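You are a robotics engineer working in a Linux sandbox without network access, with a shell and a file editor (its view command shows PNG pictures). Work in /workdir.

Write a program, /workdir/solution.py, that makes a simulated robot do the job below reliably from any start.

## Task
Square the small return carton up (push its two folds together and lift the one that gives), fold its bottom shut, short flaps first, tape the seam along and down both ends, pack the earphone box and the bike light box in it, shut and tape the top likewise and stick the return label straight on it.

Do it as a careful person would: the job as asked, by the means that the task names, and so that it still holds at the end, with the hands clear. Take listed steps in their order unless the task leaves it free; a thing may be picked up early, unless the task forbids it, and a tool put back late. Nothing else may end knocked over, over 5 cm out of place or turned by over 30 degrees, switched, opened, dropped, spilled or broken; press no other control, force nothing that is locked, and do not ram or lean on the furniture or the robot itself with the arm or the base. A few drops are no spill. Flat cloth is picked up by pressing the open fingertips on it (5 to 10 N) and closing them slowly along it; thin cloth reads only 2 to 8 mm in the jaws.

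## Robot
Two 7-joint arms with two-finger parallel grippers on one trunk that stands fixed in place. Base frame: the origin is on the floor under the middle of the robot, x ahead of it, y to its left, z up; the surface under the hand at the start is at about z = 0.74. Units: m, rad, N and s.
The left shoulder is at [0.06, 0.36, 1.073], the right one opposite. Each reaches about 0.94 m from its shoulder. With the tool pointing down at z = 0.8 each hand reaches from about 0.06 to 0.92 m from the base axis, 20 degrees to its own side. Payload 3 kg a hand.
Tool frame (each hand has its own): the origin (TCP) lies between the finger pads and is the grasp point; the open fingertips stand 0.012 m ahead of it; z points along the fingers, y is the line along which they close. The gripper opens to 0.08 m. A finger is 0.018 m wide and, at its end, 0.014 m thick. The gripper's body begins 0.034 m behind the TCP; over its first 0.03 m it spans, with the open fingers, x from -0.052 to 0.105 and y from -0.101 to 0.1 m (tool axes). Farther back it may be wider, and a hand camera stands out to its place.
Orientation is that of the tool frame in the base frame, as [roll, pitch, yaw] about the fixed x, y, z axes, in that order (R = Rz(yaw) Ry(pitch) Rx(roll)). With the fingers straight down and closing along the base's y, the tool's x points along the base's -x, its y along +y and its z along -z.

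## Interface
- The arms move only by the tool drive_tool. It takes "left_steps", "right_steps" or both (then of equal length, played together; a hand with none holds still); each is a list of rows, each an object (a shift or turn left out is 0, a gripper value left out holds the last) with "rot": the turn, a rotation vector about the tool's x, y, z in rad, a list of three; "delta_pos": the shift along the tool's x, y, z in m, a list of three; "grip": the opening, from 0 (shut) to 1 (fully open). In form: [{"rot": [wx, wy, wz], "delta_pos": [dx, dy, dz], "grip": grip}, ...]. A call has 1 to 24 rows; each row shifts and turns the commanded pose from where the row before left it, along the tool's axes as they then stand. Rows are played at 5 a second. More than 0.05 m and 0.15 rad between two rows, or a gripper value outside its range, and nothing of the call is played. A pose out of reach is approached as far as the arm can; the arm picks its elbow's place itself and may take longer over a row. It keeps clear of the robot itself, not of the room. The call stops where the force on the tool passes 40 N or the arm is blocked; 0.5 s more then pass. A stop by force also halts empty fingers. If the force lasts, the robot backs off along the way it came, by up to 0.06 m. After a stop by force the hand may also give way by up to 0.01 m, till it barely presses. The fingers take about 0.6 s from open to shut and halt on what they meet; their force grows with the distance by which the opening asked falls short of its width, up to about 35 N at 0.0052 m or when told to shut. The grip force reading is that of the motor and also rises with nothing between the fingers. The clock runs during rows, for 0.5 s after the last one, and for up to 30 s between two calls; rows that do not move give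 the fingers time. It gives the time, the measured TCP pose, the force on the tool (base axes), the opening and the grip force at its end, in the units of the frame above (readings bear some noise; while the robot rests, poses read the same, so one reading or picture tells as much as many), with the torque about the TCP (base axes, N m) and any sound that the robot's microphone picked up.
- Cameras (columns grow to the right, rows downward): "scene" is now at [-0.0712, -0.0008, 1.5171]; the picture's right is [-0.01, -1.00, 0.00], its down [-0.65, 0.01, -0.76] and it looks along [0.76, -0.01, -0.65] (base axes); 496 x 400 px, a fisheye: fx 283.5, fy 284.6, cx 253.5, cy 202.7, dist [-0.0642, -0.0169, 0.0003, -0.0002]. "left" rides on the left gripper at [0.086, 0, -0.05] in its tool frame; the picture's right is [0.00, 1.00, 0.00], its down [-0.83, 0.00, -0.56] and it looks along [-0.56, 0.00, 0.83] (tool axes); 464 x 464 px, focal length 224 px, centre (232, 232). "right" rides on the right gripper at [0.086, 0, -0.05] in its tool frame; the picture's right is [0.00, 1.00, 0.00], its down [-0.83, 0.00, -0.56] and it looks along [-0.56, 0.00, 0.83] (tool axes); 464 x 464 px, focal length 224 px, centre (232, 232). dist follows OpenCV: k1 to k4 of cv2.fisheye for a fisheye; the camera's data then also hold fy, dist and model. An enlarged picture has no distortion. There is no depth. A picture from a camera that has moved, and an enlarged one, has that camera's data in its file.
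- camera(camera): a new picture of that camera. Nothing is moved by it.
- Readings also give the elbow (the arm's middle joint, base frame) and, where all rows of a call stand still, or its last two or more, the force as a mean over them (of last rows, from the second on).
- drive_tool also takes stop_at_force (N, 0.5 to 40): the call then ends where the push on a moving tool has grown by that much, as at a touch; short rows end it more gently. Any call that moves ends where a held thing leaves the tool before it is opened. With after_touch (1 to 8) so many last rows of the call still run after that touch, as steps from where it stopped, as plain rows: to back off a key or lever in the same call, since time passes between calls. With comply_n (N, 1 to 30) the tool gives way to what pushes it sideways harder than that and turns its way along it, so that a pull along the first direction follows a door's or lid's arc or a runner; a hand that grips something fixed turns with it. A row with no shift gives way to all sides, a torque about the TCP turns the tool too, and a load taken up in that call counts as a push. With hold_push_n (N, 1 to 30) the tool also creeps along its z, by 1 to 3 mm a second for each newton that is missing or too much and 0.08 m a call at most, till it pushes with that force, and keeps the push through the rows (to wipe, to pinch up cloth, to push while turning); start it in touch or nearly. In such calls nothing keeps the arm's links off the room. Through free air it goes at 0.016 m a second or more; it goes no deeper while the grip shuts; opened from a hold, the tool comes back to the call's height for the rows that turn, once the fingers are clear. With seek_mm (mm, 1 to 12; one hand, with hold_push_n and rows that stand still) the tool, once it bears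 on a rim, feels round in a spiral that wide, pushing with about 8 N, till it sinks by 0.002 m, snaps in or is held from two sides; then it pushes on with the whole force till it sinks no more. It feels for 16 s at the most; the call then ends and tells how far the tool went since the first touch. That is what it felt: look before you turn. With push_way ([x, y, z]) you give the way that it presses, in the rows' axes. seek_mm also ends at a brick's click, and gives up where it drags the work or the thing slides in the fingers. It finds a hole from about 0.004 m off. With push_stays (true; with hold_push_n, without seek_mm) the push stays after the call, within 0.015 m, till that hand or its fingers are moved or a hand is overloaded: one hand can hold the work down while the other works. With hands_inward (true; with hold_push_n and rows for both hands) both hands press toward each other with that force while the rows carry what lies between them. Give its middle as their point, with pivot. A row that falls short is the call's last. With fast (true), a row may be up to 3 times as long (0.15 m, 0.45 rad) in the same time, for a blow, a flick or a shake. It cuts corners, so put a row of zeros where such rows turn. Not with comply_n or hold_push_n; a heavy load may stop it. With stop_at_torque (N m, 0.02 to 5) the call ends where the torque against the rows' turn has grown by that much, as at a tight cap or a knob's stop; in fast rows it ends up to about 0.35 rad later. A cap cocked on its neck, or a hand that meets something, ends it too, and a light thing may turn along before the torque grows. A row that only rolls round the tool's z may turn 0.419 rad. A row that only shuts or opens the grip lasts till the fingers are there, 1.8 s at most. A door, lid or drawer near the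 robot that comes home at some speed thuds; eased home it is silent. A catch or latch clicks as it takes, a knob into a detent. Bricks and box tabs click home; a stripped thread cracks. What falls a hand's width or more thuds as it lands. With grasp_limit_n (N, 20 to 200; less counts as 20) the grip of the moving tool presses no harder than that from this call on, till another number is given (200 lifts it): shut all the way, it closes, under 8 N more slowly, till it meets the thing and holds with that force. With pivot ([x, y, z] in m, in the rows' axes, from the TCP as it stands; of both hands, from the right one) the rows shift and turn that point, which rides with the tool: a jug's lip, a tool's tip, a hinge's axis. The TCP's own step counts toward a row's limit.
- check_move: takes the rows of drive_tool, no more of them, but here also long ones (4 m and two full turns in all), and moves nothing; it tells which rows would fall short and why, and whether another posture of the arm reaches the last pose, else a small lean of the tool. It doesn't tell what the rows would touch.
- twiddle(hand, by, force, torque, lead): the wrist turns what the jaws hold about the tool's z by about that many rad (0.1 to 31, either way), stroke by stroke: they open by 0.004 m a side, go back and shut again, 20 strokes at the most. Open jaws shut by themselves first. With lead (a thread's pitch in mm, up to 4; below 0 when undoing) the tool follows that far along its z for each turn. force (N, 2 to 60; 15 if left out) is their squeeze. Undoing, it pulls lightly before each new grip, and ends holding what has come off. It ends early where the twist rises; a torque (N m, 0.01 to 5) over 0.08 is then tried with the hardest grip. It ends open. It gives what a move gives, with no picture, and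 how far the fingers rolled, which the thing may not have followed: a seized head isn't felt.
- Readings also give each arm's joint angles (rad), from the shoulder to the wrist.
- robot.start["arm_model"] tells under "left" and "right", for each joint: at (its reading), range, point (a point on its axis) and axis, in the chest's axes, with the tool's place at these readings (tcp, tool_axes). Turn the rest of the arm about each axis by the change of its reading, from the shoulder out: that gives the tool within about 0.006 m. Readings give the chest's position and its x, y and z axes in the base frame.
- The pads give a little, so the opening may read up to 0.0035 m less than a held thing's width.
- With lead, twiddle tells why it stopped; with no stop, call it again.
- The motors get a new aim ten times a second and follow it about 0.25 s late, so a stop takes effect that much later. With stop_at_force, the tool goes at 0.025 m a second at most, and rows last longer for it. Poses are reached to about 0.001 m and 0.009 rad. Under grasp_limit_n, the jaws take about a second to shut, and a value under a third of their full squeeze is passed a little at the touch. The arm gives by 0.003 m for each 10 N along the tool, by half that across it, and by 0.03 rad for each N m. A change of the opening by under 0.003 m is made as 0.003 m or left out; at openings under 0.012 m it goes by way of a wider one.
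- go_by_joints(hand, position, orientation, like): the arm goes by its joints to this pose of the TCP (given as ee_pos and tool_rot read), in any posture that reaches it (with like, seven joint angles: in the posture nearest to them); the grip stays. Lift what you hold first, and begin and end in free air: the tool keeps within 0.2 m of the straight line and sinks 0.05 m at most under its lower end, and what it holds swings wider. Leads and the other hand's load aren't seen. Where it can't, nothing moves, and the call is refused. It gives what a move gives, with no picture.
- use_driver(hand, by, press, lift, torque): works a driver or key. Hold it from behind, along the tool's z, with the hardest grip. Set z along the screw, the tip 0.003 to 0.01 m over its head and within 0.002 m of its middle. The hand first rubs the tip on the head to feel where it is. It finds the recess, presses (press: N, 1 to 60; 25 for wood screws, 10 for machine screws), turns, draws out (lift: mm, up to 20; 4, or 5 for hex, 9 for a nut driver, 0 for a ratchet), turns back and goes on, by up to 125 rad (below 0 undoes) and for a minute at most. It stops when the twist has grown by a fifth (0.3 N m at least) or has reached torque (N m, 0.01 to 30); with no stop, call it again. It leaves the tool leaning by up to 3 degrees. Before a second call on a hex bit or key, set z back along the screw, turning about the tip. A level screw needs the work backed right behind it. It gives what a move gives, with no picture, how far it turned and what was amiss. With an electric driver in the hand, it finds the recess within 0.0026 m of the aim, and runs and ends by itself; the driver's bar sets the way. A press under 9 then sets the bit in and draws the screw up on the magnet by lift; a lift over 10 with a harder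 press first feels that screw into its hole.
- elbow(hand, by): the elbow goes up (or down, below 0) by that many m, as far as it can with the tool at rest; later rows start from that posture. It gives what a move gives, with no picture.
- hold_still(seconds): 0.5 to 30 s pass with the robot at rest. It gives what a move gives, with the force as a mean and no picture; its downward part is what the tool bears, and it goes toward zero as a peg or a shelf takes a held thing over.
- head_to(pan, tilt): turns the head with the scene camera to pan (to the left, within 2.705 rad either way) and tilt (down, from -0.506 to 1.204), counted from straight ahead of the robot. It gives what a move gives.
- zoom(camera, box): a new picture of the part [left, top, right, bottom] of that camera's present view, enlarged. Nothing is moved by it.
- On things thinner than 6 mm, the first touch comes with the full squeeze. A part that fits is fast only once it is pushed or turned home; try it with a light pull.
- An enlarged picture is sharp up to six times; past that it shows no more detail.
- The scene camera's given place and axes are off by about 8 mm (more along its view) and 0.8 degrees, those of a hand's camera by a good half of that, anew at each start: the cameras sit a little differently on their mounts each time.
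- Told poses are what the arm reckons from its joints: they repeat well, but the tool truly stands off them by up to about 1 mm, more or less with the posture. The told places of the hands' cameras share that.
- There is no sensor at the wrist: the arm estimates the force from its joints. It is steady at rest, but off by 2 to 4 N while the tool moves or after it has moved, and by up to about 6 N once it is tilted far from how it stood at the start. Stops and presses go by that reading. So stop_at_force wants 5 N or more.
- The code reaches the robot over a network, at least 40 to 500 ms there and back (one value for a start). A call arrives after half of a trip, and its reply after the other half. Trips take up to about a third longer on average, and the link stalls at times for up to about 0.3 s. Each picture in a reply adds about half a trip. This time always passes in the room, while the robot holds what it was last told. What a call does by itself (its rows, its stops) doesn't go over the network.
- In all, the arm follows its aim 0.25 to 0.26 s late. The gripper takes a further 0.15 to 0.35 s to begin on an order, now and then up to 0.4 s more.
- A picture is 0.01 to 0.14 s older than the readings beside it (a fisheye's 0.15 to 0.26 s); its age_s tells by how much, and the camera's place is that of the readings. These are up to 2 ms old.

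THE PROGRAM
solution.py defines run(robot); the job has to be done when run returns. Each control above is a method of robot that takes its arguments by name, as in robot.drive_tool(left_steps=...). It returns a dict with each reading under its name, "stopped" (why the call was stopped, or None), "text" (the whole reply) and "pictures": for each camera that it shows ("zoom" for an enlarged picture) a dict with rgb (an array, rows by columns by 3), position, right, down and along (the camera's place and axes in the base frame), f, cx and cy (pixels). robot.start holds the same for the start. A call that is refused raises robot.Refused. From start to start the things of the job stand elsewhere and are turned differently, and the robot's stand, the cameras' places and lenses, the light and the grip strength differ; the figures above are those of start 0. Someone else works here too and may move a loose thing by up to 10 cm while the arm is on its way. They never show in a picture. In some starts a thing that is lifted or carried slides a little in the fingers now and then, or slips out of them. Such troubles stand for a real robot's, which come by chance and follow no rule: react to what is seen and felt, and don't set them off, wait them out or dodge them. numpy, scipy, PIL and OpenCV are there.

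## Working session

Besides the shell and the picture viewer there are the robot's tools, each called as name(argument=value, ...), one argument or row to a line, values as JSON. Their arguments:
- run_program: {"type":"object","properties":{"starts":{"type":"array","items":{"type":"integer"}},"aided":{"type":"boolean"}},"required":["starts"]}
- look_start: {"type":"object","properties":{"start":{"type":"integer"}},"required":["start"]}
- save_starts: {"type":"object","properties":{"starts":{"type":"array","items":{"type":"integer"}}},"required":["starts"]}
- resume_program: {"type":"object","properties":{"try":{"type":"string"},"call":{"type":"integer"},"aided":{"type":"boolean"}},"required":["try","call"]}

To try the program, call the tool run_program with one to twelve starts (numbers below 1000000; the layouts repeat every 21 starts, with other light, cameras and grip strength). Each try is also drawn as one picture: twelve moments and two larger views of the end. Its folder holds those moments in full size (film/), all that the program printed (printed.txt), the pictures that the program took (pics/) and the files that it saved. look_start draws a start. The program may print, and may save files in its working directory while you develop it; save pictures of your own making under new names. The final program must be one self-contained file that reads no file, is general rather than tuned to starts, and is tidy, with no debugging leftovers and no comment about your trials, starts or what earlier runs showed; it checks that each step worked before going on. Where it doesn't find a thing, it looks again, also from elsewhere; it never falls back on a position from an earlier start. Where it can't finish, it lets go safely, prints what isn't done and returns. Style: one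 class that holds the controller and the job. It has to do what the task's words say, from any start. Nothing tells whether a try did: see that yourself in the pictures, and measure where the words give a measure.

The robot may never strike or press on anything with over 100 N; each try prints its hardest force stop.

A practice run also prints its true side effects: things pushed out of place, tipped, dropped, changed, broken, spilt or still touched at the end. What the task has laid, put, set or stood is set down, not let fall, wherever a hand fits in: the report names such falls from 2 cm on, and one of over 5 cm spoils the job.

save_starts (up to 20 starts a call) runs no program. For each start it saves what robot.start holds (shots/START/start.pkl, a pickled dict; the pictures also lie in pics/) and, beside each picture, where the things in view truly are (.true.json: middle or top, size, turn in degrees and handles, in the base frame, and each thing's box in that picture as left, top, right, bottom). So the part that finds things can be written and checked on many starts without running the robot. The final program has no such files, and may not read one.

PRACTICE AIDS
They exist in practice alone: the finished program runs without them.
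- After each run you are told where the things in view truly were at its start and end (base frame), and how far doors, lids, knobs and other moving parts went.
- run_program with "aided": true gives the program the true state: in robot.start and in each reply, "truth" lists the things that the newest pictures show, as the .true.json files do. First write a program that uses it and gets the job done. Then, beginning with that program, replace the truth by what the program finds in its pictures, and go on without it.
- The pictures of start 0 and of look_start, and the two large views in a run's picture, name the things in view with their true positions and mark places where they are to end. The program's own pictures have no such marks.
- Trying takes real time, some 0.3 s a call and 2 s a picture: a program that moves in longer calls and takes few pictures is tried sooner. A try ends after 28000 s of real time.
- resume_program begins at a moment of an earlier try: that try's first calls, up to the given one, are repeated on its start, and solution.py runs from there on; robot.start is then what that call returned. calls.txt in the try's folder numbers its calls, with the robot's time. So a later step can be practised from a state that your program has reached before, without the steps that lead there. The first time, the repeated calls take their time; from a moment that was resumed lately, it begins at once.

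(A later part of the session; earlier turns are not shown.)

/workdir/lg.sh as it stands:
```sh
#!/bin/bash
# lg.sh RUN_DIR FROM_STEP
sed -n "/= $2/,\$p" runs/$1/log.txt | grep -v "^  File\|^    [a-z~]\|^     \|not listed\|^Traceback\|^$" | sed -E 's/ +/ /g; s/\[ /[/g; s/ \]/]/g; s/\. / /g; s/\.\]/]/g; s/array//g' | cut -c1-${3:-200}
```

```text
truly, at the end (base frame, m): small return carton middle [0.653, 0.119, 0.79], turned -16.0 degrees; return label middle [0.642, 0.08, 0.84], turned -106.0 degrees; small return carton left top flap middle [0.564, 0.066, 0.834], turned to 89.8 degrees (shut 90.0, open 0.0); small return carton front top flap middle [0.642, 0.082, 0.838], turned to 90.1 degrees (shut 90.0, open 0.0); small return carton left wall middle [0.527, 0.075, 0.79], turned to 87.9 degrees (shut 90.0, open 0.0)
truly, parts that move: small return carton left bottom flap turns from 90 (shut) to 0 (open) degrees: 0 at the start, -0.5 to 122.5 on the way, 89.7 at the end; small return carton front bottom flap turns from 90 (shut) to 0 (open) degrees: 0 at the start, -3.1 to 90.3 on the way, 90 at the end; small return carton back bottom flap turns from 90 (shut) to 0 (open) degrees: 0 at the start, -4.6 to 90.3 on the way, 90 at the end; small return carton left wall turns from 90 (shut) to 0 (open) degrees: 2 at the start, 2 to 135 on the way, 87.9 at the end; small return carton back wall turns from 90 (shut) to 0 (open) degrees: 178 at the start, 45 to 178 on the way, 92.1 at the end; small return carton left top flap turns from 90 (shut) to 0 (open) degrees: 0 at the start, -0.4 to 112.2 on the way, 89.8 at the end; small return carton front top flap turns from 90 (shut) to 0 (open) degrees: 0 at the start, -53.2 to 90.2 on the way, 90.1 at the end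; small return carton back top flap turns from 90 (shut) to 0 (open) degrees: 0 at the start, -52 to 90.1 on the way, 89.9 at the end
Mishap: stopped in row 3 (left hand): the force on the tool passed its limit at 40 N (the readings are from after the stop); the commanded pose is now the measured one
DONE up to label

start 6: the program ran to its end; ended at 1234 s after 561 calls; force stops 0; side effects: none; picture: runs/065_start6/film.png
truly, at the start (base frame, m): small return carton middle [0.665, 0.09, 0.742], turned -88.0 degrees; earphone box middle [0.635, 0.386, 0.757], turned -146.0 degrees; small return carton inside top [0.623, 0.089, 0.818], turned -88.0 degrees; bike light box middle [0.781, 0.327, 0.76], turned 105.0 degrees; return label middle [0.628, -0.476, 0.815], turned -55.0 degrees; small return carton back bottom flap middle [0.584, -0.062, 0.751], turned to 0.0 degrees (shut 90.0, open 0.0); red tape gun middle [0.715, -0.246, 0.769], turned 9.0 degrees; small return carton back wall middle [0.67, -0.06, 0.751], turned to 178.0 degrees (shut 90.0, open 0.0); small return carton left bottom flap middle [0.582, 0.123, 0.748], turned to 0.0 degrees (shut 90.0, open 0.0); small return carton back top flap middle [0.756, -0.057, 0.751], turned to 0.0 degrees (shut 90.0, open 0.0); small return carton left wall middle [0.664, 0.125, 0.748], turned to 2.0 degrees (shut 90.0, open 0.0); small return carton front bottom flap middle [0.579, 0.087, 0.742], turned to 0.0 degrees (shut 90.0, open 0.0); label feeder middle [0.655, -0.457, 0.777], turned -55.0 degrees; small return carton left top flap middle [0.747, 0.128, 0.748], turned to 0.0 degrees (shut 90.0, open 0.0); small return carton front top flap middle [0.752, 0.093, 0.742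], turned to 0.0 degrees (shut 90.0, open 0.0)
truly, at the end (base frame, m): small return carton middle [0.658, 0.083, 0.79], turned -20.0 degrees; return label middle [0.645, 0.046, 0.84], turned -110.0 degrees; small return carton left top flap middle [0.566, 0.036, 0.834], turned to 89.7 degrees (shut 90.0, open 0.0); small return carton front top flap middle [0.645, 0.047, 0.838], turned to 89.9 degrees (shut 90.0, open 0.0); small return carton back top flap middle [0.623, -0.027, 0.838], turned to 89.9 degrees (shut 90.0, open 0.0); label feeder middle [0.655, -0.457, 0.777], turned -55.0 degrees; small return carton left wall middle [0.529, 0.048, 0.79], turned to 87.8 degrees (shut 90.0, open 0.0)
truly, parts that move: small return carton back bottom flap turns from 90 (shut) to 0 (open) degrees: 0 at the start, -2.1 to 90.3 on the way, 89.9 at the end; small return carton back wall turns from 90 (shut) to 0 (open) degrees: 178 at the start, 45 to 178 on the way, 92.2 at the end; small return carton left bottom flap turns from 90 (shut) to 0 (open) degrees: 0 at the start, -0.3 to 121.7 on the way, 89.7 at the end; small return carton back top flap turns from 90 (shut) to 0 (open) degrees: 0 at the start, -52.8 to 90.3 on the way, 89.9 at the end; small return carton left wall turns from 90 (shut) to 0 (open) degrees: 2 at the start, 2 to 135 on the way, 87.8 at the end; small return carton front bottom flap turns from 90 (shut) to 0 (open) degrees: 0 at the start, 0 to 90.3 on the way, 89.9 at the end; small return carton left top flap turns from 90 (shut) to 0 (open) degrees: 0 at the start, 0 to 116.6 on the way, 89.7 at the end; small return carton front top flap turns from 90 (shut) to 0 (open) degrees: 0 at the start, -52.1 to 90.1 on the way, 89.9 at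 the end
DONE up to label

start 7: the program ran to its end; ended at 532 s after 249 calls; force stops 0; side effects: none; picture: runs/065_start7/film.png
truly, at the start (base frame, m): small return carton middle [0.678, 0.144, 0.742], turned -95.0 degrees; earphone box middle [0.599, 0.476, 0.757], turned 149.0 degrees; small return carton inside top [0.636, 0.147, 0.818], turned -95.0 degrees; bike light box middle [0.845, 0.339, 0.76], turned 141.0 degrees; return label middle [0.738, -0.375, 0.815], turned -90.0 degrees; small return carton back bottom flap middle [0.58, 0.002, 0.751], turned to 0.0 degrees (shut 90.0, open 0.0); small return carton left bottom flap middle [0.599, 0.186, 0.748], turned to 0.0 degrees (shut 90.0, open 0.0); small return carton back wall middle [0.666, -0.006, 0.751], turned to 178.0 degrees (shut 90.0, open 0.0); small return carton left wall middle [0.681, 0.179, 0.748], turned to 2.0 degrees (shut 90.0, open 0.0); small return carton front bottom flap middle [0.592, 0.151, 0.742], turned to 0.0 degrees (shut 90.0, open 0.0); small return carton left top flap middle [0.763, 0.172, 0.748], turned to 0.0 degrees (shut 90.0, open 0.0); small return carton back top flap middle [0.752, -0.013, 0.751], turned to 0.0 degrees (shut 90.0, open 0.0); red tape gun middle [0.719, -0.212, 0.769], turned 0.0 degrees; small return carton front top flap middle [0.764, 0.137, 0.742], turned to 0.0 degrees (shut 90.0, open 0.0)
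truly, at the end (base frame, m): small return carton middle [0.651, 0.208, 0.742], turned -88.0 degrees; earphone box middle [0.599, 0.476, 0.757], turned 149.0 degrees; small return carton inside top [0.608, 0.207, 0.818], turned -88.0 degrees; bike light box middle [0.76, 0.467, 0.76], turned -180.0 degrees; return label middle [0.738, -0.375, 0.815], turned -90.0 degrees; small return carton left bottom flap middle [0.567, 0.257, 0.79], turned to 0.1 degrees (shut 90.0, open 0.0); small return carton back bottom flap middle [0.568, 0.085, 0.835], turned to 0.2 degrees (shut 90.0, open 0.0); small return carton left wall middle [0.649, 0.259, 0.79], turned to 36.4 degrees (shut 90.0, open 0.0); small return carton back wall middle [0.654, 0.088, 0.835], turned to 143.6 degrees (shut 90.0, open 0.0); small return carton front bottom flap middle [0.564, 0.206, 0.742], turned to 0.9 degrees (shut 90.0, open 0.0); small return carton left top flap middle [0.732, 0.261, 0.79], turned to 0.2 degrees (shut 90.0, open 0.0)
truly, parts that move: small return carton back bottom flap turns from 90 (shut) to 0 (open) degrees: 0 at the start, 0 to 0.2 on the way, 0.2 at the end; small return carton left bottom flap turns from 90 (shut) to 0 (open) degrees: 0 at the start, 0 to 0.1 on the way, 0.1 at the end; small return carton back wall turns from 90 (shut) to 0 (open) degrees: 178 at the start, 86.1 to 178 on the way, 143.6 at the end; small return carton left wall turns from 90 (shut) to 0 (open) degrees: 2 at the start, 2 to 93.9 on the way, 36.4 at the end; small return carton front bottom flap turns from 90 (shut) to 0 (open) degrees: 0 at the start, 0 to 0.9 on the way, 0.9 at the end; small return carton left top flap turns from 90 (shut) to 0 (open) degrees: 0 at the start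, 0 to 0.2 on the way, 0.2 at the end; small return carton back top flap turns from 90 (shut) to 0 (open) degrees: 0 at the start, 0 to 0.2 on the way, 0.2 at the end; small return carton front top flap turns from 90 (shut) to 0 (open) degrees: 0 at the start, 0 to 0.3 on the way, 0.3 at the end
Mishap: the right hand cannot reach its aim
Mishap: the right hand cannot reach its aim
While letting go: the left hand cannot reach its aim
Mishap: the right hand cannot reach its aim
While letting go: the left hand cannot reach its aim
Mishap: the right hand cannot reach its aim
While letting go: the left hand cannot reach its aim
FAILED in stand RuntimeError('the carton cannot be stood up')

start 10: the program ran to its end; ended at 1321 s after 620 calls; force stops 0; side effects: none; picture: runs/065_start10/film.png
truly, at the start (base frame, m): earphone box middle [0.776, 0.346, 0.757], turned -1.0 degrees; small return carton inside top [0.685, 0.118, 0.818], turned -106.0 degrees; bike light box middle [0.922, 0.302, 0.76], turned 164.0 degrees; return label middle [0.749, -0.492, 0.815], turned -74.0 degrees; red tape gun middle [0.76, -0.252, 0.769], turned 4.0 degrees; small return carton left bottom flap middle [0.656, 0.163, 0.748], turned to 0.0 degrees (shut 90.0, open 0.0); small return carton right wall middle [0.675, -0.072, 0.744], turned to 2.0 degrees (shut 90.0, open 0.0); small return carton front bottom flap middle [0.643, 0.13, 0.742], turned to 0.0 degrees (shut 90.0, open 0.0); small return carton right bottom flap middle [0.596, -0.049, 0.744], turned to -0.0 degrees (shut 90.0, open 0.0); small return carton back wall middle [0.685, -0.038, 0.751], turned to 178.0 degrees (shut 90.0, open 0.0); small return carton back top flap middle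 [0.768, -0.061, 0.751], turned to 0.0 degrees (shut 90.0, open 0.0); small return carton back bottom flap middle [0.602, -0.014, 0.751], turned to 0.0 degrees (shut 90.0, open 0.0); small return carton left wall middle [0.735, 0.14, 0.748], turned to 2.0 degrees (shut 90.0, open 0.0); label feeder middle [0.781, -0.482, 0.777], turned -74.0 degrees
truly, at the end (base frame, m): small return carton middle [0.659, 0.081, 0.79], turned -22.0 degrees; return label middle [0.648, 0.044, 0.84], turned -111.0 degrees; small return carton left top flap middle [0.565, 0.037, 0.834], turned to 89.7 degrees (shut 90.0, open 0.0); small return carton front top flap middle [0.645, 0.045, 0.838], turned to 89.9 degrees (shut 90.0, open 0.0); small return carton back top flap middle [0.621, -0.028, 0.838], turned to 89.9 degrees (shut 90.0, open 0.0); small return carton left wall middle [0.529, 0.05, 0.79], turned to 88.1 degrees (shut 90.0, open 0.0)
truly, parts that move: small return carton left bottom flap turns from 90 (shut) to 0 (open) degrees: 0 at the start, 0 to 123.4 on the way, 89.7 at the end; small return carton right wall turns from 90 (shut) to 0 (open) degrees: 2 at the start, 2 to 92.6 on the way, 88.1 at the end; small return carton front bottom flap turns from 90 (shut) to 0 (open) degrees: 0 at the start, 0 to 90.3 on the way, 89.9 at the end; small return carton right bottom flap turns from 90 (shut) to 0 (open) degrees: -0 at the start, -0.2 to 111.4 on the way, 89.7 at the end; small return carton back wall turns from 90 (shut) to 0 (open) degrees: 178 at the start, 45 to 178 on the way, 91.9 at the end; small return carton back top flap turns from 90 (shut) to 0 (open) degrees: 0 at the start, -51.9 to 90.1 on the way, 89.9 at the end; small return carton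 back bottom flap turns from 90 (shut) to 0 (open) degrees: 0 at the start, -2.2 to 90.2 on the way, 89.9 at the end; small return carton left wall turns from 90 (shut) to 0 (open) degrees: 2 at the start, 2 to 135 on the way, 88.1 at the end
Mishap: the label does not stay in its place
Mishap: the label does not stay in its place
DONE up to label

start 13: the program ran to its end; ended at 1122 s after 525 calls; force stops 1, the hardest at 40 N; side effects: none; picture: runs/065_start13/film.png
truly, at the start (base frame, m): earphone box middle [0.706, 0.36, 0.757], turned -84.0 degrees; small return carton inside top [0.644, 0.176, 0.818], turned -95.0 degrees; bike light box middle [0.847, 0.348, 0.76], turned 47.0 degrees; return label middle [0.693, -0.391, 0.815], turned -73.0 degrees; small return carton right wall middle [0.67, -0.013, 0.744], turned to 2.0 degrees (shut 90.0, open 0.0); small return carton right bottom flap middle [0.588, -0.005, 0.744], turned to -0.0 degrees (shut 90.0, open 0.0); small return carton back wall middle [0.673, 0.023, 0.751], turned to 178.0 degrees (shut 90.0, open 0.0); small return carton back bottom flap middle [0.587, 0.03, 0.751], turned to 0.0 degrees (shut 90.0, open 0.0); small return carton back top flap middle [0.759, 0.015, 0.751], turned to 0.0 degrees (shut 90.0, open 0.0); label feeder middle [0.725, -0.381, 0.777], turned -73.0 degrees; red tape gun middle [0.878, -0.22, 0.769], turned 1.0 degrees; small return carton left bottom flap middle [0.607, 0.214, 0.748], turned to 0.0 degrees (shut 90.0, open 0.0); small return carton front bottom flap middle [0.6, 0.179, 0.742], turned to 0.0 degrees (shut 90.0, open 0.0); small return carton left wall middle [0.689, 0.207, 0.748], turned to 2.0 degrees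 (shut 90.0, open 0.0); small return carton front top flap middle [0.772, 0.165, 0.742], turned to 0.0 degrees (shut 90.0, open 0.0)
truly, at the end (base frame, m): small return carton middle [0.665, 0.075, 0.79], turned -20.0 degrees; return label middle [0.65, 0.04, 0.84], turned -110.0 degrees; small return carton left top flap middle [0.57, 0.029, 0.834], turned to 89.8 degrees (shut 90.0, open 0.0); small return carton back top flap middle [0.626, -0.033, 0.838], turned to 89.8 degrees (shut 90.0, open 0.0); small return carton front top flap middle [0.652, 0.04, 0.838], turned to 90.1 degrees (shut 90.0, open 0.0)
truly, parts that move: small return carton right wall turns from 90 (shut) to 0 (open) degrees: 2 at the start, 2 to 92.6 on the way, 89.4 at the end; small return carton right bottom flap turns from 90 (shut) to 0 (open) degrees: -0 at the start, -0.2 to 113.4 on the way, 89.7 at the end; small return carton back wall turns from 90 (shut) to 0 (open) degrees: 178 at the start, 45 to 178 on the way, 90.6 at the end; small return carton back bottom flap turns from 90 (shut) to 0 (open) degrees: 0 at the start, -2.2 to 90.2 on the way, 90 at the end; small return carton back top flap turns from 90 (shut) to 0 (open) degrees: 0 at the start, -52.5 to 90 on the way, 89.8 at the end; small return carton left bottom flap turns from 90 (shut) to 0 (open) degrees: 0 at the start, 0 to 120 on the way, 89.7 at the end; small return carton front bottom flap turns from 90 (shut) to 0 (open) degrees: 0 at the start, 0 to 90.3 on the way, 90 at the end; small return carton left wall turns from 90 (shut) to 0 (open) degrees: 2 at the start, 2 to 135 on the way, 89.4 at the end
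Mishap: stopped in row 18 (right hand): the held thing left the tool; the commanded pose is now the measured one
Mishap: stopped in row 11 (right hand): the force on the tool passed its limit at 40 N (the readings are from after the stop); the commanded pose is now the measured one
Mishap: stopped in row 6 (right hand): the held thing left the tool; the commanded pose is now the measured one
DONE up to label

start 19: the program ran to its end; ended at 1379 s after 593 calls; force stops 0; side effects: none; picture: runs/065_start19/film.png
truly, at the start (base frame, m): small return carton middle [0.695, 0.105, 0.742], turned -90.0 degrees; earphone box middle [0.667, 0.403, 0.757], turned 8.0 degrees; small return carton inside top [0.653, 0.105, 0.818], turned -90.0 degrees; bike light box middle [0.888, 0.081, 0.76], turned 125.0 degrees; return label middle [0.738, -0.425, 0.815], turned -90.0 degrees; red tape gun middle [0.719, -0.262, 0.769], turned 0.0 degrees; small return carton right bottom flap middle [0.613, -0.08, 0.744], turned to -0.0 degrees (shut 90.0, open 0.0); small return carton right wall middle [0.695, -0.08, 0.744], turned to 2.0 degrees (shut 90.0, open 0.0); small return carton back bottom flap middle [0.609, -0.045, 0.751], turned to 0.0 degrees (shut 90.0, open 0.0); small return carton back wall middle [0.695, -0.045, 0.751], turned to 178.0 degrees (shut 90.0, open 0.0); small return carton left bottom flap middle [0.613, 0.14, 0.748], turned to 0.0 degrees (shut 90.0, open 0.0); small return carton left wall middle [0.695, 0.14, 0.748], turned to 2.0 degrees (shut 90.0, open 0.0); small return carton front bottom flap middle [0.609, 0.105, 0.742], turned to 0.0 degrees (shut 90.0, open 0.0); small return carton back top flap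 middle [0.781, -0.045, 0.751], turned to 0.0 degrees (shut 90.0, open 0.0); label feeder middle [0.771, -0.425, 0.777], turned -90.0 degrees; small return carton left top flap middle [0.777, 0.14, 0.748], turned to 0.0 degrees (shut 90.0, open 0.0)
truly, at the end (base frame, m): small return carton middle [0.661, 0.082, 0.79], turned -20.0 degrees; return label middle [0.647, 0.045, 0.84], turned -109.0 degrees; small return carton left top flap middle [0.568, 0.036, 0.834], turned to 89.7 degrees (shut 90.0, open 0.0); small return carton front top flap middle [0.647, 0.046, 0.838], turned to 90.0 degrees (shut 90.0, open 0.0); small return carton back top flap middle [0.626, -0.028, 0.838], turned to 89.9 degrees (shut 90.0, open 0.0); small return carton left wall middle [0.532, 0.048, 0.79], turned to 87.8 degrees (shut 90.0, open 0.0)
truly, parts that move: small return carton right bottom flap turns from 90 (shut) to 0 (open) degrees: -0 at the start, -0.1 to 116.3 on the way, 89.7 at the end; small return carton right wall turns from 90 (shut) to 0 (open) degrees: 2 at the start, 2 to 92.6 on the way, 87.8 at the end; small return carton back bottom flap turns from 90 (shut) to 0 (open) degrees: 0 at the start, -2.1 to 90.3 on the way, 89.9 at the end; small return carton back wall turns from 90 (shut) to 0 (open) degrees: 178 at the start, 45 to 178 on the way, 92.2 at the end; small return carton left bottom flap turns from 90 (shut) to 0 (open) degrees: 0 at the start, 0 to 123 on the way, 89.7 at the end; small return carton left wall turns from 90 (shut) to 0 (open) degrees: 2 at the start, 2 to 135 on the way, 87.8 at the end; small return carton front bottom flap turns from 90 (shut) to 0 (open) degrees: 0 at the start, -1 to 90.3 on the way, 89.9 at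 the end; small return carton back top flap turns from 90 (shut) to 0 (open) degrees: 0 at the start, -53.4 to 90.2 on the way, 89.9 at the end
Mishap: the bike light box is not in the hand
DONE up to label
```

```bash
cd /workdir && echo "#### 1"; ./lg.sh 065_start1 fold1 230 | head -70; echo "#### 4"; ./lg.sh 065_start4 stand 260 | head -30
```

```text
#### 1
===== fold1 call 97 clock 193.6
 > fold_short_flaps #97
[202 #100] trued: l e[0.4 0.2 0.3] F[0 -0 1] w3.1 r e[0.2 -0.1 0.2] F[-1 0 -2] w3.4
[222 #106] short flaps held: l e[1.7 0.1 3.1] F[-1 0 7] w80.0 r e[-0.7 0.9 6] F[-1 -2 10] w80.0
[233 #113] match 1.00 ('bottom up', (0, 0, 69, 69)):
[233 #113] found carton: (0.634 0.063 -10.5) | lb=73.3 lw=87.6 rb=67.5 | d[-1.7 -0.9] -0.4
 > fold_long_flaps #113
[248 #118] holding: l e[1.1 0.9 0.3] F[2 1 2] w80.0 r e[0.4 -0.3 0.2] F[-4 -0 -2] w3.4
[269 #127] straddled: l e[3.2 -1.3 8.5] F[1 0 16] w79.0 r e[0.2 -0.5 -0.3] F[-3 -0 -0] w12.4
[285 #135] match 0.88 ('bottom up', (52, 52, 88, 88)):
[285 #135] found carton: (0.626 0.065 -11.4) | bb=50.9 fb=51.3 lb=88.7 lw=87.5 rb=88.7 | d[-0.9 -1.2] -0.1
elbow (-0.381, 110)
===== tape1 call 136 clock 287.7
 > give_gun_room #136
[295 #139] see tape gun 0.67 1.00 True: (0.799 -0.153 -9.1) d[0.2 -0.3] -0.9 tilt 0 z 0.769
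 > lay_strip #139
[308 #144] see tape gun 0.66 1.00 True: (0.799 -0.153 -9.0) d[-0.1 -0.2] -1.0 tilt 0 z 0.769
[313 #146] gun gripped: l e[2.8 -0.4 6.9] F[-2 -0 15] w79.4 r e[0.3 -0.1 -0.8] F[-1 -2 1] w22.0 grip 45.5 0.0
[320 #149] gun slide [-0.4 -1.5 -5.3] 0.96:
[326 #152] press 0.0080 3.4: l e[2.8 -0.5 6.8] F[-3 -1 16] w79.4 r e[2.2 -1.9 -0.8] F[2 -0 -3] w22.0
[328 #153] press 0.0110 5.2: l e[2.8 -0.5 6.8] F[-3 -1 16] w79.4 r e[3.5 -2.2 -0.8] F[4 -1 -2] w22.0
[330 #154] roll [0.124 -0.033 6] 0.0110 5.0 heard: rip: l e[2.8 -0.5 6.8] F[-3 -1 16] w79.4 r e[3.1 -2.5 -0.3] F[3 -2 -5] w22.0
[333 #155] roll [0.124 -0.009 6] 0.0115 4.7 heard: rip: l e[2.8 -0.5 6.8] F[-3 -1 16] w79.4 r e[3 -2.2 -0.1] F[2 -3 -4] w22.0
[338 #158] press 0.0010 7.7: l e[2.8 -0.4 6.7] F[-2 -1 15] w79.4 r e[-0 -0.6 1.9] F[-2 -1 5] w22.0
[340 #159] roll [0.08 0.014 -4] 0.0010 8.5 heard: rip: l e[2.8 -0.5 6.6] F[-2 -1 15] w79.4 r e[0.2 -0 1.9] F[-1 -2 6] w22.0
[342 #160] roll [0.055 0.014 -8] 0.0009 8.2 heard: rip: l e[2.8 -0.5 6.6] F[-2 -1 15] w79.4 r e[-0 -0.1 1.7] F[-0 -2 5] w22.0
[352 #165] press 0.0008 7.1: l e[1.5 -0.3 5.8] F[-3 2 16] w80.0 r e[-0.1 -0.4 1.4] F[-2 -3 4] w22.0
[356 #166] roll [0.023 0.014 -3.707] 0.0008 6.4 heard: rip: l e[1.5 -0.4 5.8] F[-3 2 16] w80.0 r e[-0.6 -0.1 1.2] F[-1 -1 4] w22.0
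[359 #167] roll [-0.009 0.014 0.587] 0.0012 8.5 heard: rip, rip: l e[1.5 -0.4 5.8] F[-2 2 16] w80.0 r e[0.1 -0.1 1.7] F[0 -2 6] w22.0
[362 #168] roll [-0.042 0.014 4.88] 0.0011 7.3 heard: rip, rip: l e[1.5 -0.5 5.8] F[-2 2 16] w80.0 r e[0.1 -0.4 1.5] F[0 -2 4] w22.0
[365 #169] roll [-0.074 0.014 6] 0.0013 10.2 heard: rip: l e[1.6 -0.5 5.8] F[-2 2 16] w80.0 r e[0.1 -0.5 2] F[1 -3 7] w22.0
[368 #170] roll [-0.106 0.014 6] 0.0007 6.8 heard: rip: l e[1.6 -0.5 5.8] F[-2 2 16] w80.0 r e[0.4 -1.1 1.2] F[0 -3 4] w22.0
[390 #175] press 0.0010 5.7: l e[2.3 -0.4 5.5] F[1 2 15] w80.0 r e[-2.2 -1.7 -1.2] F[-8 -2 -2] w22.0
[392 #176] roll [-0.124 -0.033 104] 0.0010 4.1 heard: rip: l e[2.3 -0.4 5.5] F[2 1 15] w80.0 r e[-2 -2.1 -0.7] F[-6 -2 0] w22.0
[395 #177] roll [-0.124 -0.056 104] 0.0016 2.8 heard: rip: l e[2.3 -0.4 5.5] F[2 1 15] w80.0 r e[-2.7 -2.6 -1.3] F[-5 -1 1] w22.0
[402 #179] away heard: snap: l e[2.4 -0.1 5.4] F[1 2 15] w80.0 r e[-0.6 -2.9 -1] F[-2 -2 -3] w22.0
 !! 180 stopped in row 4 (right hand): the arm was blocked (forearm on something outside); the commanded pose is now the measured one
 !! MISHAP stopped in row 4 (right hand): the arm was blocked (forearm on something outside); the commanded pose is now the measured one ['lay_strip', 'leave_carton', 'go', 'move']
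 !! 181 stopped in row 4 (right hand): the arm was blocked (forearm on something outside); the commanded pose is now the measured one
 !! 185 heard: thud, thud
 !! 186 stopped in row 2 (right hand): the arm was blocked (forearm on something outside); the commanded pose is now the measured one
 !! 188 stopped in row 2 (right hand): the arm was blocked (forearm on something outside); the commanded pose is now the measured one
 > search ('tape gun',) #188
 !! 189 stopped in row 3 (right hand): the arm was blocked (forearm on something outside); the commanded pose is now the measured one
 !! MISHAP stopped in row 3 (right hand): the arm was blocked (forearm on something outside); the commanded pose is now the measured one ['search', 'park', 'move']
 !! 191 stopped in row 2 (right hand): the arm was blocked (forearm on something outside); the commanded pose is now the measured one
 !! 193 stopped in row 2 (right hand): the arm was blocked (forearm on something outside); the commanded pose is now the measured one
 !! 194 stopped in row 3 (right hand): the arm was blocked (forearm on something outside); the commanded pose is now the measured one
RuntimeError: stopped in row 3 (right hand): the arm was blocked (forearm on something outside); the commanded pose is now the measured one
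[429 #194] failed: l e[0 -0.2 -0.1] F[1 0 1] w80.0 r e[0 0 0] F[-2 -1 3] w80.0
 !! 199 stopped in row 2 (right hand): the arm was blocked (forearm on something outside); the commanded pose is now the measured one
 !! 201 stopped in row 2 (right hand): the arm was blocked (forearm on something outside); the commanded pose is now the measured one
#### 4
===== stand call 87 clock 156.4
 > lift_tube #87
[166 #92] pinched: l e[-0 -0.1 -0.2] F[-0 1 0] w80.1 r e[0.3 -0.3 -0.3] F[1 -2 1] w3.4
[186 #103] match 0.94 ('bottom up', (0, 0, 0, 0)):
[186 #103] found carton: (0.633 0.090 -10.9) | lw=86.7 | d[-0.8 -0.3] -0.7
elbow (-0.4068, 98)
===== fold1 call 104 clock 188.4
 > fold_short_flaps #104
[196 #107] trued: l e[0.4 -0 -0] F[1 -0 -1] w3.4 r e[0.4 0.5 0.5] F[1 -2 1] w3.4
 !! 109 right hand out of reach, approached as far as the arm can: row 4 (row 4: the arm is stretched; short by 0.015 m and 0.0 rad)
 !! MISHAP the right hand cannot reach its aim ['fold_short_flaps', 'both', 'move']
[215 #119] match 0.96 ('bottom up', (0, 0, 0, 0)):
[215 #119] found carton: (0.635 0.096 -7.5) | lw=88.1 | d[-0.2 -0.5] -0.6
 > fold_short_flaps #119
[224 #122] trued: l e[0.3 -0.3 -0.2] F[-0 1 -0] w3.4 r e[0.1 0.1 0.4] F[2 -3 1] w3.4
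 !! 124 right hand out of reach, approached as far as the arm can: row 3 (row 3: the arm is stretched; short by 0.01 m and 0.0 rad)
 !! MISHAP the right hand cannot reach its aim ['fold_short_flaps', 'both', 'move']
 !! 126 left hand out of reach, approached as far as the arm can: row 4 (row 4: the arm would meet the other arm; short by 0.016 m and 0.0 rad)
[242 #134] match 0.95 ('bottom up', (0, 0, 0, 0)):
[242 #134] found carton: (0.636 0.100 -5.7) | lw=89.3 | d[-0.7 -0.2] -0.0
 > fold_short_flaps #134
[252 #137] trued: l e[-0.1 -0.4 -0.3] F[1 -0 -1] w3.4 r e[-0.5 0.5 -0.6] F[2 -4 -1] w3.4
 !! 139 right hand out of reach, approached as far as the arm can: row 3 (row 3: the arm is stretched; short by 0.017 m and 0.0 rad)
 !! MISHAP the right hand cannot reach its aim ['fold_short_flaps', 'both', 'move']
 !! 141 left hand out of reach, approached as far as the arm can: row 3 (row 3: the arm would meet the other arm; short by 0.01 m and 0.0 rad)
[270 #149] match 0.97 ('bottom up', (0, 0, 0, 0)):
[270 #149] found carton: (0.636 0.101 -4.9) | lw=90.3 | d[-0.3 -0.1] -0.3
RuntimeError: the flaps do not stay as they are bent
[270 #149] failed: l e[0 0.4 -0.4] F[-1 -0 -0] w80.1 r e[0.3 0.3 -0.2] F[2 -2 -0] w80.1
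```

```bash
cd /workdir && echo "#### 7"; ./lg.sh 065_start7 square 260 | head -50; echo "#### 16"; ./lg.sh 065_start16 label 200 | head -40
```

```text
#### 7
===== square call 41 clock 57.3
[60 #44] match 0.98 ('flat', (0, 0, 0, 0)):
[60 #44] found carton: (0.673 0.072 -4.1) | | back wall [0.666, -0.006, 0.751] -4.6
 > slide_flat #44
[78 #52] match 0.97 ('flat', (0, 0, 0, 0)):
[78 #52] found carton: (0.659 0.135 -1.1) | | back wall [0.656, 0.058, 0.751] -1.7
 > push_folds_together #52
[86 #55] squeezed: l e[-0.6 8.4 0.3] F[-1 18 2] w55.5 r e[2.4 -8.3 -0] F[-1 -16 2] w55.5
[98 #59] pinned: l e[-0.5 -0.4 -0.4] F[0 0 -1] w55.5 r e[0.3 -0.4 4] F[-1 -1 7] w55.5
[108 #62] overbent: r e[0.3 -0.4 1.2] F[0 0 0] w55.5
[142 #71] match 0.39 ('flat', (0, 0, 0, 0)):
[148 #74] match 0.38 ('flat', (0, 0, 0, 0)):
[154 #77] match 0.40 ('flat', (0, 0, 0, 0)):
[160 #80] match 0.49 ('flat', (0, 0, 0, 0)):
[160 #80] found carton: (0.663 0.120 1.1) | lw=37.8 | back wall [0.661, 0.072, 0.838] -0.0
 > push_folds_together #80
[172 #83] squeezed: l e[0.3 5.3 0.1] F[2 13 1] w56.6 r e[1.6 -4.4 2.6] F[0 -11 5] w55.5
[183 #87] pinned: l e[-0.2 -0.7 0.2] F[-0 0 2] w56.6 r e[-0.1 -0.4 1.3] F[1 -0 1] w55.5
[193 #90] overbent: r e[0.1 -0 1.9] F[1 0 1] w55.5
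[226 #99] match 0.40 ('lying', (0, 0, 0, 0)):
[232 #102] match 0.32 ('lying', (0, 0, 0, 0)):
[238 #105] match 0.39 ('flat', (0, 0, 0, 0)):
[244 #108] match 0.49 ('flat', (0, 0, 0, 0)):
[244 #108] found carton: (0.662 0.064 0.7) | lw=33.9 | back wall [0.66, 0.01, 0.829] -0.0
 > slide_flat #108
[265 #117] match 0.73 ('flat', (0, 0, 0, 0)):
[265 #117] found carton: (0.657 0.159 -0.6) | lw=5.2 | back wall [0.654, 0.081, 0.759] -1.1
 > slide_flat #117
[281 #125] match 0.77 ('flat', (0, 0, 0, 0)):
[281 #125] found carton: (0.656 0.136 -0.2) | lw=4.5 | back wall [0.653, 0.059, 0.758] -1.1
 > push_folds_together #125
[291 #128] squeezed: l e[0.2 8 0.7] F[-0 19 2] w55.1 r e[1.4 -8.5 -0.6] F[0 -18 1] w54.8
[302 #132] pinned: l e[-0.3 -1 0.6] F[-1 3 -1] w54.8 r e[-0.3 -0.4 0.2] F[-1 -2 -1] w54.8
 !! 134 heard: thud
[313 #135] overbent: r e[-0.6 0.9 0.5] F[1 1 1] w54.8
[346 #144] match 0.40 ('lying', (0, 0, 0, 0)):
[352 #147] match 0.33 ('lying', (0, 0, 0, 0)):
[357 #150] match 0.41 ('lying', (0, 0, 0, 0)):
[357 #150] found carton: (0.626 0.115 -87.9) | lw=36.4 | back wall [0.654, 0.088, 0.835] 1.7
elbow (-0.4089, 113)
===== stand call 151 clock 362.1
 > lift_tube #151
 !! refused go_by_joints it found no way there; nothing moved
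 !! 153 right hand out of reach, approached as far as the arm can: row 7 (row 7: the arm would meet the other arm; short by 0.018 m and 0.087 rad)
 !! MISHAP the right hand cannot reach its aim ['lift_tube', 'jump', 'go', 'move']
 !! refused go_by_joints it found no way there; nothing moved
 !! 156 left hand out of reach, approached as far as the arm can: row 10 (row 10: the arm would meet the other arm; short by 0.006 m and 0.07 rad)
 !! 158 right hand out of reach, approached as far as the arm can: row 1 (row 1: the arm would meet the other arm; short by 0.02 m and 0.0 rad)
[384 #166] match 0.47 ('lying', (0, 0, 0, 0)):
[391 #169] match 0.29 ('lying', (0, 0, 0, 0)):
#### 16
===== label call 510 clock 1297.5
[1301 #513] see label 0.85 1.00 True: (0.629 -0.507 4.4) d[-2.1 0.5] -0.4 tilt 0 z 0.815
 > stick_label #513
[1311 #517] see label 0.65 0.60 True: (0.900 -0.399 -2.5) d[-272.6 -107.1] 6.5 tilt 0 z 0.815
[1318 #521] see label 0.13 0.48 False: (0.900 -0.399 -2.5) d[-272.6 -107.1] 6.5 tilt 0 z 0.815
[1327 #526] see label 0.85 1.00 True: (0.629 -0.507 4.4) d[-2.3 0.7] -0.4 tilt 0 z 0.815
[1337 #530] see label 0.66 0.57 True: (0.900 -0.399 -2.5) d[-273 -107.3] 6.5 tilt 0 z 0.815
[1344 #534] see label 0.13 0.50 False: (0.900 -0.399 -2.5) d[-273 -107.3] 6.5 tilt 0 z 0.815
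[1354 #539] see label 0.85 1.00 True: (0.629 -0.507 4.4) d[-2.3 0.6] -0.4 tilt 0 z 0.815
 !! MISHAP the label does not stay in its place ['stick_label', 'take_label', 'approach']
[1364 #546] match 0.96 ('upright', (90, 90, 90, 90)):
[1364 #546] found carton: (0.644 0.009 -17.9) | bb=90 bt=90 fb=90 ft=90.1 lb=89.7 lt=89.7 lw=87.8 rt=89.7 | d[-1.3 -1.4] -0.1 [([-0.001, -0.005, 0.761], 162.0, 0), ([-0.002, -0.006, 0.797], -18.0, 0)]
[1364 #546] label seen [-2.5 8.7] 0.5 0.17: true [142.4 -532.5 -28] 21.9 tilt 0 [0.814, 0.816]
[1370 #549] see label 0.84 1.00 True: (0.630 -0.507 4.3) d[-2.5 0.8] -0.3 tilt 0 z 0.815
 > stick_label #549
[1380 #553] see label 0.65 0.57 True: (0.900 -0.399 -2.8) d[-272.7 -107] 6.8 tilt 0 z 0.815
[1386 #557] see label 0.13 0.48 False: (0.900 -0.399 -2.8) d[-272.7 -107] 6.8 tilt 0 z 0.815
[1396 #562] see label 0.85 1.00 True: (0.629 -0.507 4.4) d[-2.3 0.6] -0.4 tilt 0 z 0.815
[1406 #566] see label 0.65 0.52 True: (0.899 -0.399 -2.3) d[-272 -106.8] 6.3 tilt 0 z 0.815
[1412 #570] see label 0.13 0.48 False: (0.899 -0.399 -2.3) d[-272 -106.8] 6.3 tilt 0 z 0.815
[1422 #575] see label 0.85 1.00 True: (0.629 -0.507 4.4) d[-2.2 0.8] -0.4 tilt 0 z 0.815
 !! MISHAP the label does not stay in its place ['stick_label', 'take_label', 'approach']
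[1433 #582] match 0.97 ('upright', (90, 90, 90, 90)):
[1433 #582] found carton: (0.644 0.009 -17.9) | bb=90 bt=90 fb=90 ft=90.1 lb=89.7 lt=89.7 lw=87.8 rt=89.7 | d[-1.1 -1.3] -0.2 [([-0.001, -0.005, 0.761], 162.0, 0), ([-0.002, -0.006, 0.797], -18.0, 0)]
[1433 #582] label seen [0.1 8.9] 0.4 0.15: true [142.3 -532.5 -28] 21.9 tilt 0 [0.814, 0.816]
[1438 #585] see label 0.85 1.00 True: (0.629 -0.506 4.4) d[-2.1 0.3] -0.4 tilt 0 z 0.815
 > stick_label #585
[1448 #589] see label 0.66 0.57 True: (0.899 -0.399 -2.8) d[-272 -107] 6.8 tilt 0 z 0.815
[1454 #593] see label 0.13 0.48 False: (0.899 -0.399 -2.8) d[-272 -107] 6.8 tilt 0 z 0.815
[1464 #598] see label 0.85 1.00 True: (0.629 -0.507 4.3) d[-2.2 0.8] -0.3 tilt 0 z 0.815
[1473 #602] see label 0.66 0.57 True: (0.899 -0.400 -2.8) d[-271.8 -106.4] 6.8 tilt 0 z 0.815
[1480 #606] see label 0.13 0.48 False: (0.899 -0.400 -2.8) d[-271.8 -106.4] 6.8 tilt 0 z 0.815
[1490 #611] see label 0.85 1.00 True: (0.629 -0.507 4.4) d[-2.3 0.5] -0.4 tilt 0 z 0.815
 !! MISHAP the label does not stay in its place ['stick_label', 'take_label', 'approach']
[1501 #618] match 0.97 ('upright', (90, 90, 90, 90)):
[1501 #618] found carton: (0.644 0.008 -17.8) | bb=90 bt=90 fb=90 ft=90.1 lb=89.7 lt=89.7 lw=87.8 rt=89.7 | d[-1.4 -1] -0.2 [([-0.001, -0.005, 0.761], 162.0, 0), ([-0.002, -0.005, 0.797], -18.0, 0)]
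[1501 #618] label seen [1.2 9] 0.3 0.18: true [141.5 -532.3 -28] 21.8 tilt 0 [0.814, 0.816]
RuntimeError: the label cannot be stuck on
[1501 #618] failed: l e[-0 0.5 -0.3] F[1 -1 -1] w80.0 r e[0.1 0.2 0.3] F[2 1 0] w80.0
```

```bash
cd /workdir && echo "#### 3"; ./lg.sh 065_start3 tape1 170 | grep -v "roll \|press " | head -70; echo "#### 13"; ./lg.sh 065_start13 clear 200 | grep -B3 -A6 "MISHAP" | head -70
```

```text
#### 3
===== tape1 call 154 clock 310.9
 > give_gun_room #154
[316 #157] see tape gun 0.67 1.00 True: (0.718 -0.261 0.9) d[1.4 -0.7] -0.9 tilt 0 z 0.769
[323 #159] gun drawn aside: l e[0.9 -0.2 -0.5] F[-0 2 0] w80.0 r e[-0.2 0.1 0.2] F[1 0 2] w21.8
[331 #164] see tape gun 0.65 1.00 True: (0.716 -0.236 1.9) d[0.6 -0.3] -0.9 tilt 0 z 0.769
 > lay_strip #164
[342 #169] see tape gun 0.65 1.00 True: (0.716 -0.236 1.9) d[0.7 -0.5] -0.9 tilt 0 z 0.769
[346 #171] gun gripped: l e[1.9 -0.2 7.1] F[-2 -0 16] w79.2 r e[-0.6 -0 1.7] F[1 -0 3] w21.8 grip 41.8 0.2
[353 #174] gun slide [2.6 -3.9 -4.3] 0.72:
 !! MISHAP the tape does not take on the near end ['lay_strip', 'tape_near_end']
[447 #214] gun slide [3.1 -4 -5.8] 0.68:
[453 #216] gun back: l e[2.4 0.9 6.5] F[1 2 17] w80.0 r e[-0.1 -0.5 2.4] F[1 1 -3] w21.8
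 > search ('tape gun',) #224
[468 #226] see tape gun 0.63 0.99 True: (0.716 -0.235 3.7)
[472 #230] match 0.90 ('bottom up', (90, 90, 90, 90)):
[472 #230] found carton: (0.650 0.009 -13.0) | bb=90.2 fb=90.2 lb=89.9 lw=88.1 rb=89.9 | d[-1.1 -2.2] -0.3
[472 #230] taped ['far end', 'seam']:
 > straighten #230
[480 #233] between the hands: l e[0.2 3.5 0.4] F[-1 7 0] w80.0 r e[0 -1.8 -0.7] F[1 -6 -0] w80.0
[491 #240] match 0.88 ('bottom up', (90, 90, 90, 90)):
[491 #240] found carton: (0.652 -0.001 -17.7) | bb=90.2 fb=90.2 lb=89.9 lw=88.1 rb=89.9 | d[-0.9 -2.2] -0.4
 > lay_strip #240
[504 #246] see tape gun 0.69 1.00 True: (0.715 -0.238 3.8) d[0.6 -0.3] -0.8 tilt 0 z 0.769
[508 #248] gun gripped: l e[0 0.3 6.3] F[-3 1 16] w80.0 r e[-0.7 0.2 0.4] F[-1 0 1] w21.8 grip 41.6 0.5
[515 #251] gun slide [1.7 -1.9 -8.4] 0.81:
[563 #265] away heard: snap: l e[1.3 0.6 6.5] F[1 1 16] w80.0 r e[-0.1 -2.4 -0.3] F[3 -2 -7] w21.8
 !! 267 heard: thud
 !! 267 stopped in row 9 (right hand): the held thing left the tool; the commanded pose is now the measured one
 !! MISHAP stopped in row 9 (right hand): the held thing left the tool; the commanded pose is now the measured one ['lay_strip', 'leave_carton', 'lay_gun_down', 'go', 'mo
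 > search ('tape gun',) #273
[581 #275] see tape gun 0.37 0.26 False: (0.715 -0.238 3.8)
[584 #277] see tape gun 0.39 0.15 False: (0.715 -0.238 3.8)
[586 #279] see tape gun 0.36 0.13 False: (0.715 -0.238 3.8)
[589 #281] see tape gun 0.38 0.16 False: (0.715 -0.238 3.8)
[594 #285] see tape gun 0.20 0.14 False: (0.715 -0.238 3.8)
[597 #287] see tape gun 0.33 0.21 False: (0.715 -0.238 3.8)
[600 #289] see tape gun 0.35 0.15 False: (0.715 -0.238 3.8)
[602 #291] see tape gun 0.33 0.12 False: (0.715 -0.238 3.8)
 !! MISHAP the tape gun is not to be seen ['search']
[608 #295] match 0.90 ('bottom up', (90, 90, 90, 90)):
[608 #295] found carton: (0.655 -0.004 -16.1) | bb=90.1 fb=90.2 lb=89.9 lw=88.1 rb=89.9 | d[-0.8 -2.1] -0.2
[608 #295] taped ['far end', 'near end', 'seam']:
elbow (-0.415, 213)
===== turn call 296 clock 610.1
 > flip #296
[617 #299] clamped: l e[1.4 6.5 0.2] F[0 12 3] w80.0 r e[1.3 -3.9 -0.2] F[-0 -11 -1] w79.6
[633 #304] set down: l e[1.5 6.4 -0.5] F[-0 12 4] w80.0 r e[1.9 -4.1 -0.7] F[1 -13 1] w79.6
[646 #312] match 0.96 ('bottom up', (90, 90, 90, 90)):
[646 #312] found carton: (0.643 0.001 -17.7) | bb=90.1 fb=90.1 lb=89.8 lw=88.1 | d[-1.1 -0.9] -0.9
[653 #317] match 0.96 ('upright', (0, 0, 0, 0)):
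[653 #317] found carton: (0.643 0.002 -18.0) | bb=90.1 fb=90.1 lb=89.8 lw=88.1 rb=89.8 | d[-0.4 -1.5] -0.6 []
elbow (-0.3808, 308)
===== pack call 318 clock 654.5
 > spread_long_flaps #318
[677 #328] match 0.98 ('upright', (-28, -28, 0, 0)):
[677 #328] found carton: (0.643 0.004 -17.5) | bb=90 bt=-28.2 fb=90.1 ft=-28.8 lb=89.8 lw=88.1 rb=89.8 | d[-0.4 -2] -0.6 []
[682 #331] see earphone box 0.55 1.00 True: (0.628 0.449 89.6) d[1.8 -4.2] 0.4 tilt 0 z 0.757
 > put_box_in ('earphone box',) #331
[687 #334] see earphone box 0.65 1.00 True: (0.630 0.444 90.5) d[-0.2 0.8] -0.5 tilt 0 z 0.757
[694 #336] gripped earphone box: l e[-0.1 -0.2 0.3] F[1 -0 0] w0.4 r e[-0.3 0.3 -0.2] F[-1 -0 -0] w79.6 grip 0.0 0.0
 !! MISHAP the earphone box is not in the hand ['put_box_in', 'take_box']
[709 #344] packed earphone box 0.000:
[717 #349] match 0.99 ('upright', (-28, -28, 0, 0)):
[717 #349] found carton: (0.644 0.004 -17.5) | bb=90 bt=-28.2 fb=90.1 ft=-28.8 lb=89.8 lw=88.1 rb=89.8 | d[-0.6 -2.3] -0.5 []
[722 #353] see earphone box 0.53 1.00 True: (0.624 0.534 91.1) d[1.2 -5.5] -0.1 tilt 0 z 0.757
 > put_box_in ('earphone box',) #354
[728 #357] see earphone box 0.65 1.00 True: (0.626 0.527 90.6) d[-1.1 0.7] 0.4 tilt 0 z 0.757
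[734 #359] gripped earphone box: l e[-0.1 -0.6 -0] F[0 -0 -0] w52.6 r e[-0.3 0.5 -0.4] F[-0 -1 1] w79.6 grip 0.1 20.6
[748 #364] inside: l e[0.6 -0.1 -0.6] F[-0 0 0] w52.6 r e[-0.3 0.6 -0.5] F[0 1 -1] w79.6
[754 #368] packed earphone box 0.170:
#### 13
[305 #150] see tape gun 0.65 1.00 True: (0.878 -0.220 1.8) d[-0.1 -0.2] -0.8 tilt 0 z 0.769
[310 #152] gun gripped: l e[2.2 -1.3 6.3] F[-0 0 13] w78.8 r e[-0.3 -1.4 -0.4] F[-2 0 -1] w22.0 grip 30.4 0.0
 !! 153 stopped in row 18 (right hand): the held thing left the tool; the commanded pose is now the measured one
 !! MISHAP stopped in row 18 (right hand): the held thing left the tool; the commanded pose is now the measured one ['lay_strip', 'take_gun', 'go', 'move']
 > search ('tape gun',) #159
[327 #161] see tape gun 0.57 0.99 True: (0.695 -0.160 -24.5)
 > slide_gun #161
 !! 162 stopped in row 11 (right hand): the force on the tool passed its limit at 40 N (the readings are from after the stop); the commanded pose is now the measured one
 !! MISHAP stopped in row 11 (right hand): the force on the tool passed its limit at 40 N (the readings are from after the stop); the commanded pose is now the measured one ['slide_gun', 'grip_gun', '
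 > search ('tape gun',) #165
[337 #167] see tape gun 0.58 0.98 True: (0.695 -0.160 -24.3)
 > slide_gun #167
[341 #169] see tape gun 0.64 1.00 True: (0.695 -0.161 -23.6) d[0.5 -0.8] -0.4 tilt 0 z 0.769
[346 #171] gun gripped: r e[0.2 -0.3 0.4] F[-2 -1 1] w22.0 grip 30.6 0.0
[351 #172] gun slid: r e[-1 -0.5 -0.7] F[0 0 -2] w22.0
--
[793 #374] see tape gun 0.64 1.00 True: (0.880 -0.219 2.6) d[0.9 -0.4] -0.6 tilt 0 z 0.769
[798 #376] gun gripped: l e[1.4 -0.9 6.3] F[-1 -0 13] w79.2 r e[-0.3 0.6 -0.5] F[-1 -1 0] w22.0 grip 31.3 0.1
 !! 377 stopped in row 6 (right hand): the held thing left the tool; the commanded pose is now the measured one
 !! MISHAP stopped in row 6 (right hand): the held thing left the tool; the commanded pose is now the measured one ['lay_strip', 'take_gun', 'go', 'move']
 !! 382 right hand out of reach, approached as far as the arm can: row 6 (row 6: the arm is stretched; short by 0.012 m and 0.0 rad)
 > search ('tape gun',) #383
[816 #385] see tape gun 0.57 0.88 True: (0.877 -0.192 -9.9)
 > slide_gun #385
[820 #387] see tape gun 0.66 1.00 True: (0.880 -0.195 -9.4) d[0.3 -0.7] -0.6 tilt 0 z 0.769
[825 #389] gun gripped: r e[-0.5 -0.3 -0.2] F[-2 1 1] w22.0 grip 30.8 0.2
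```

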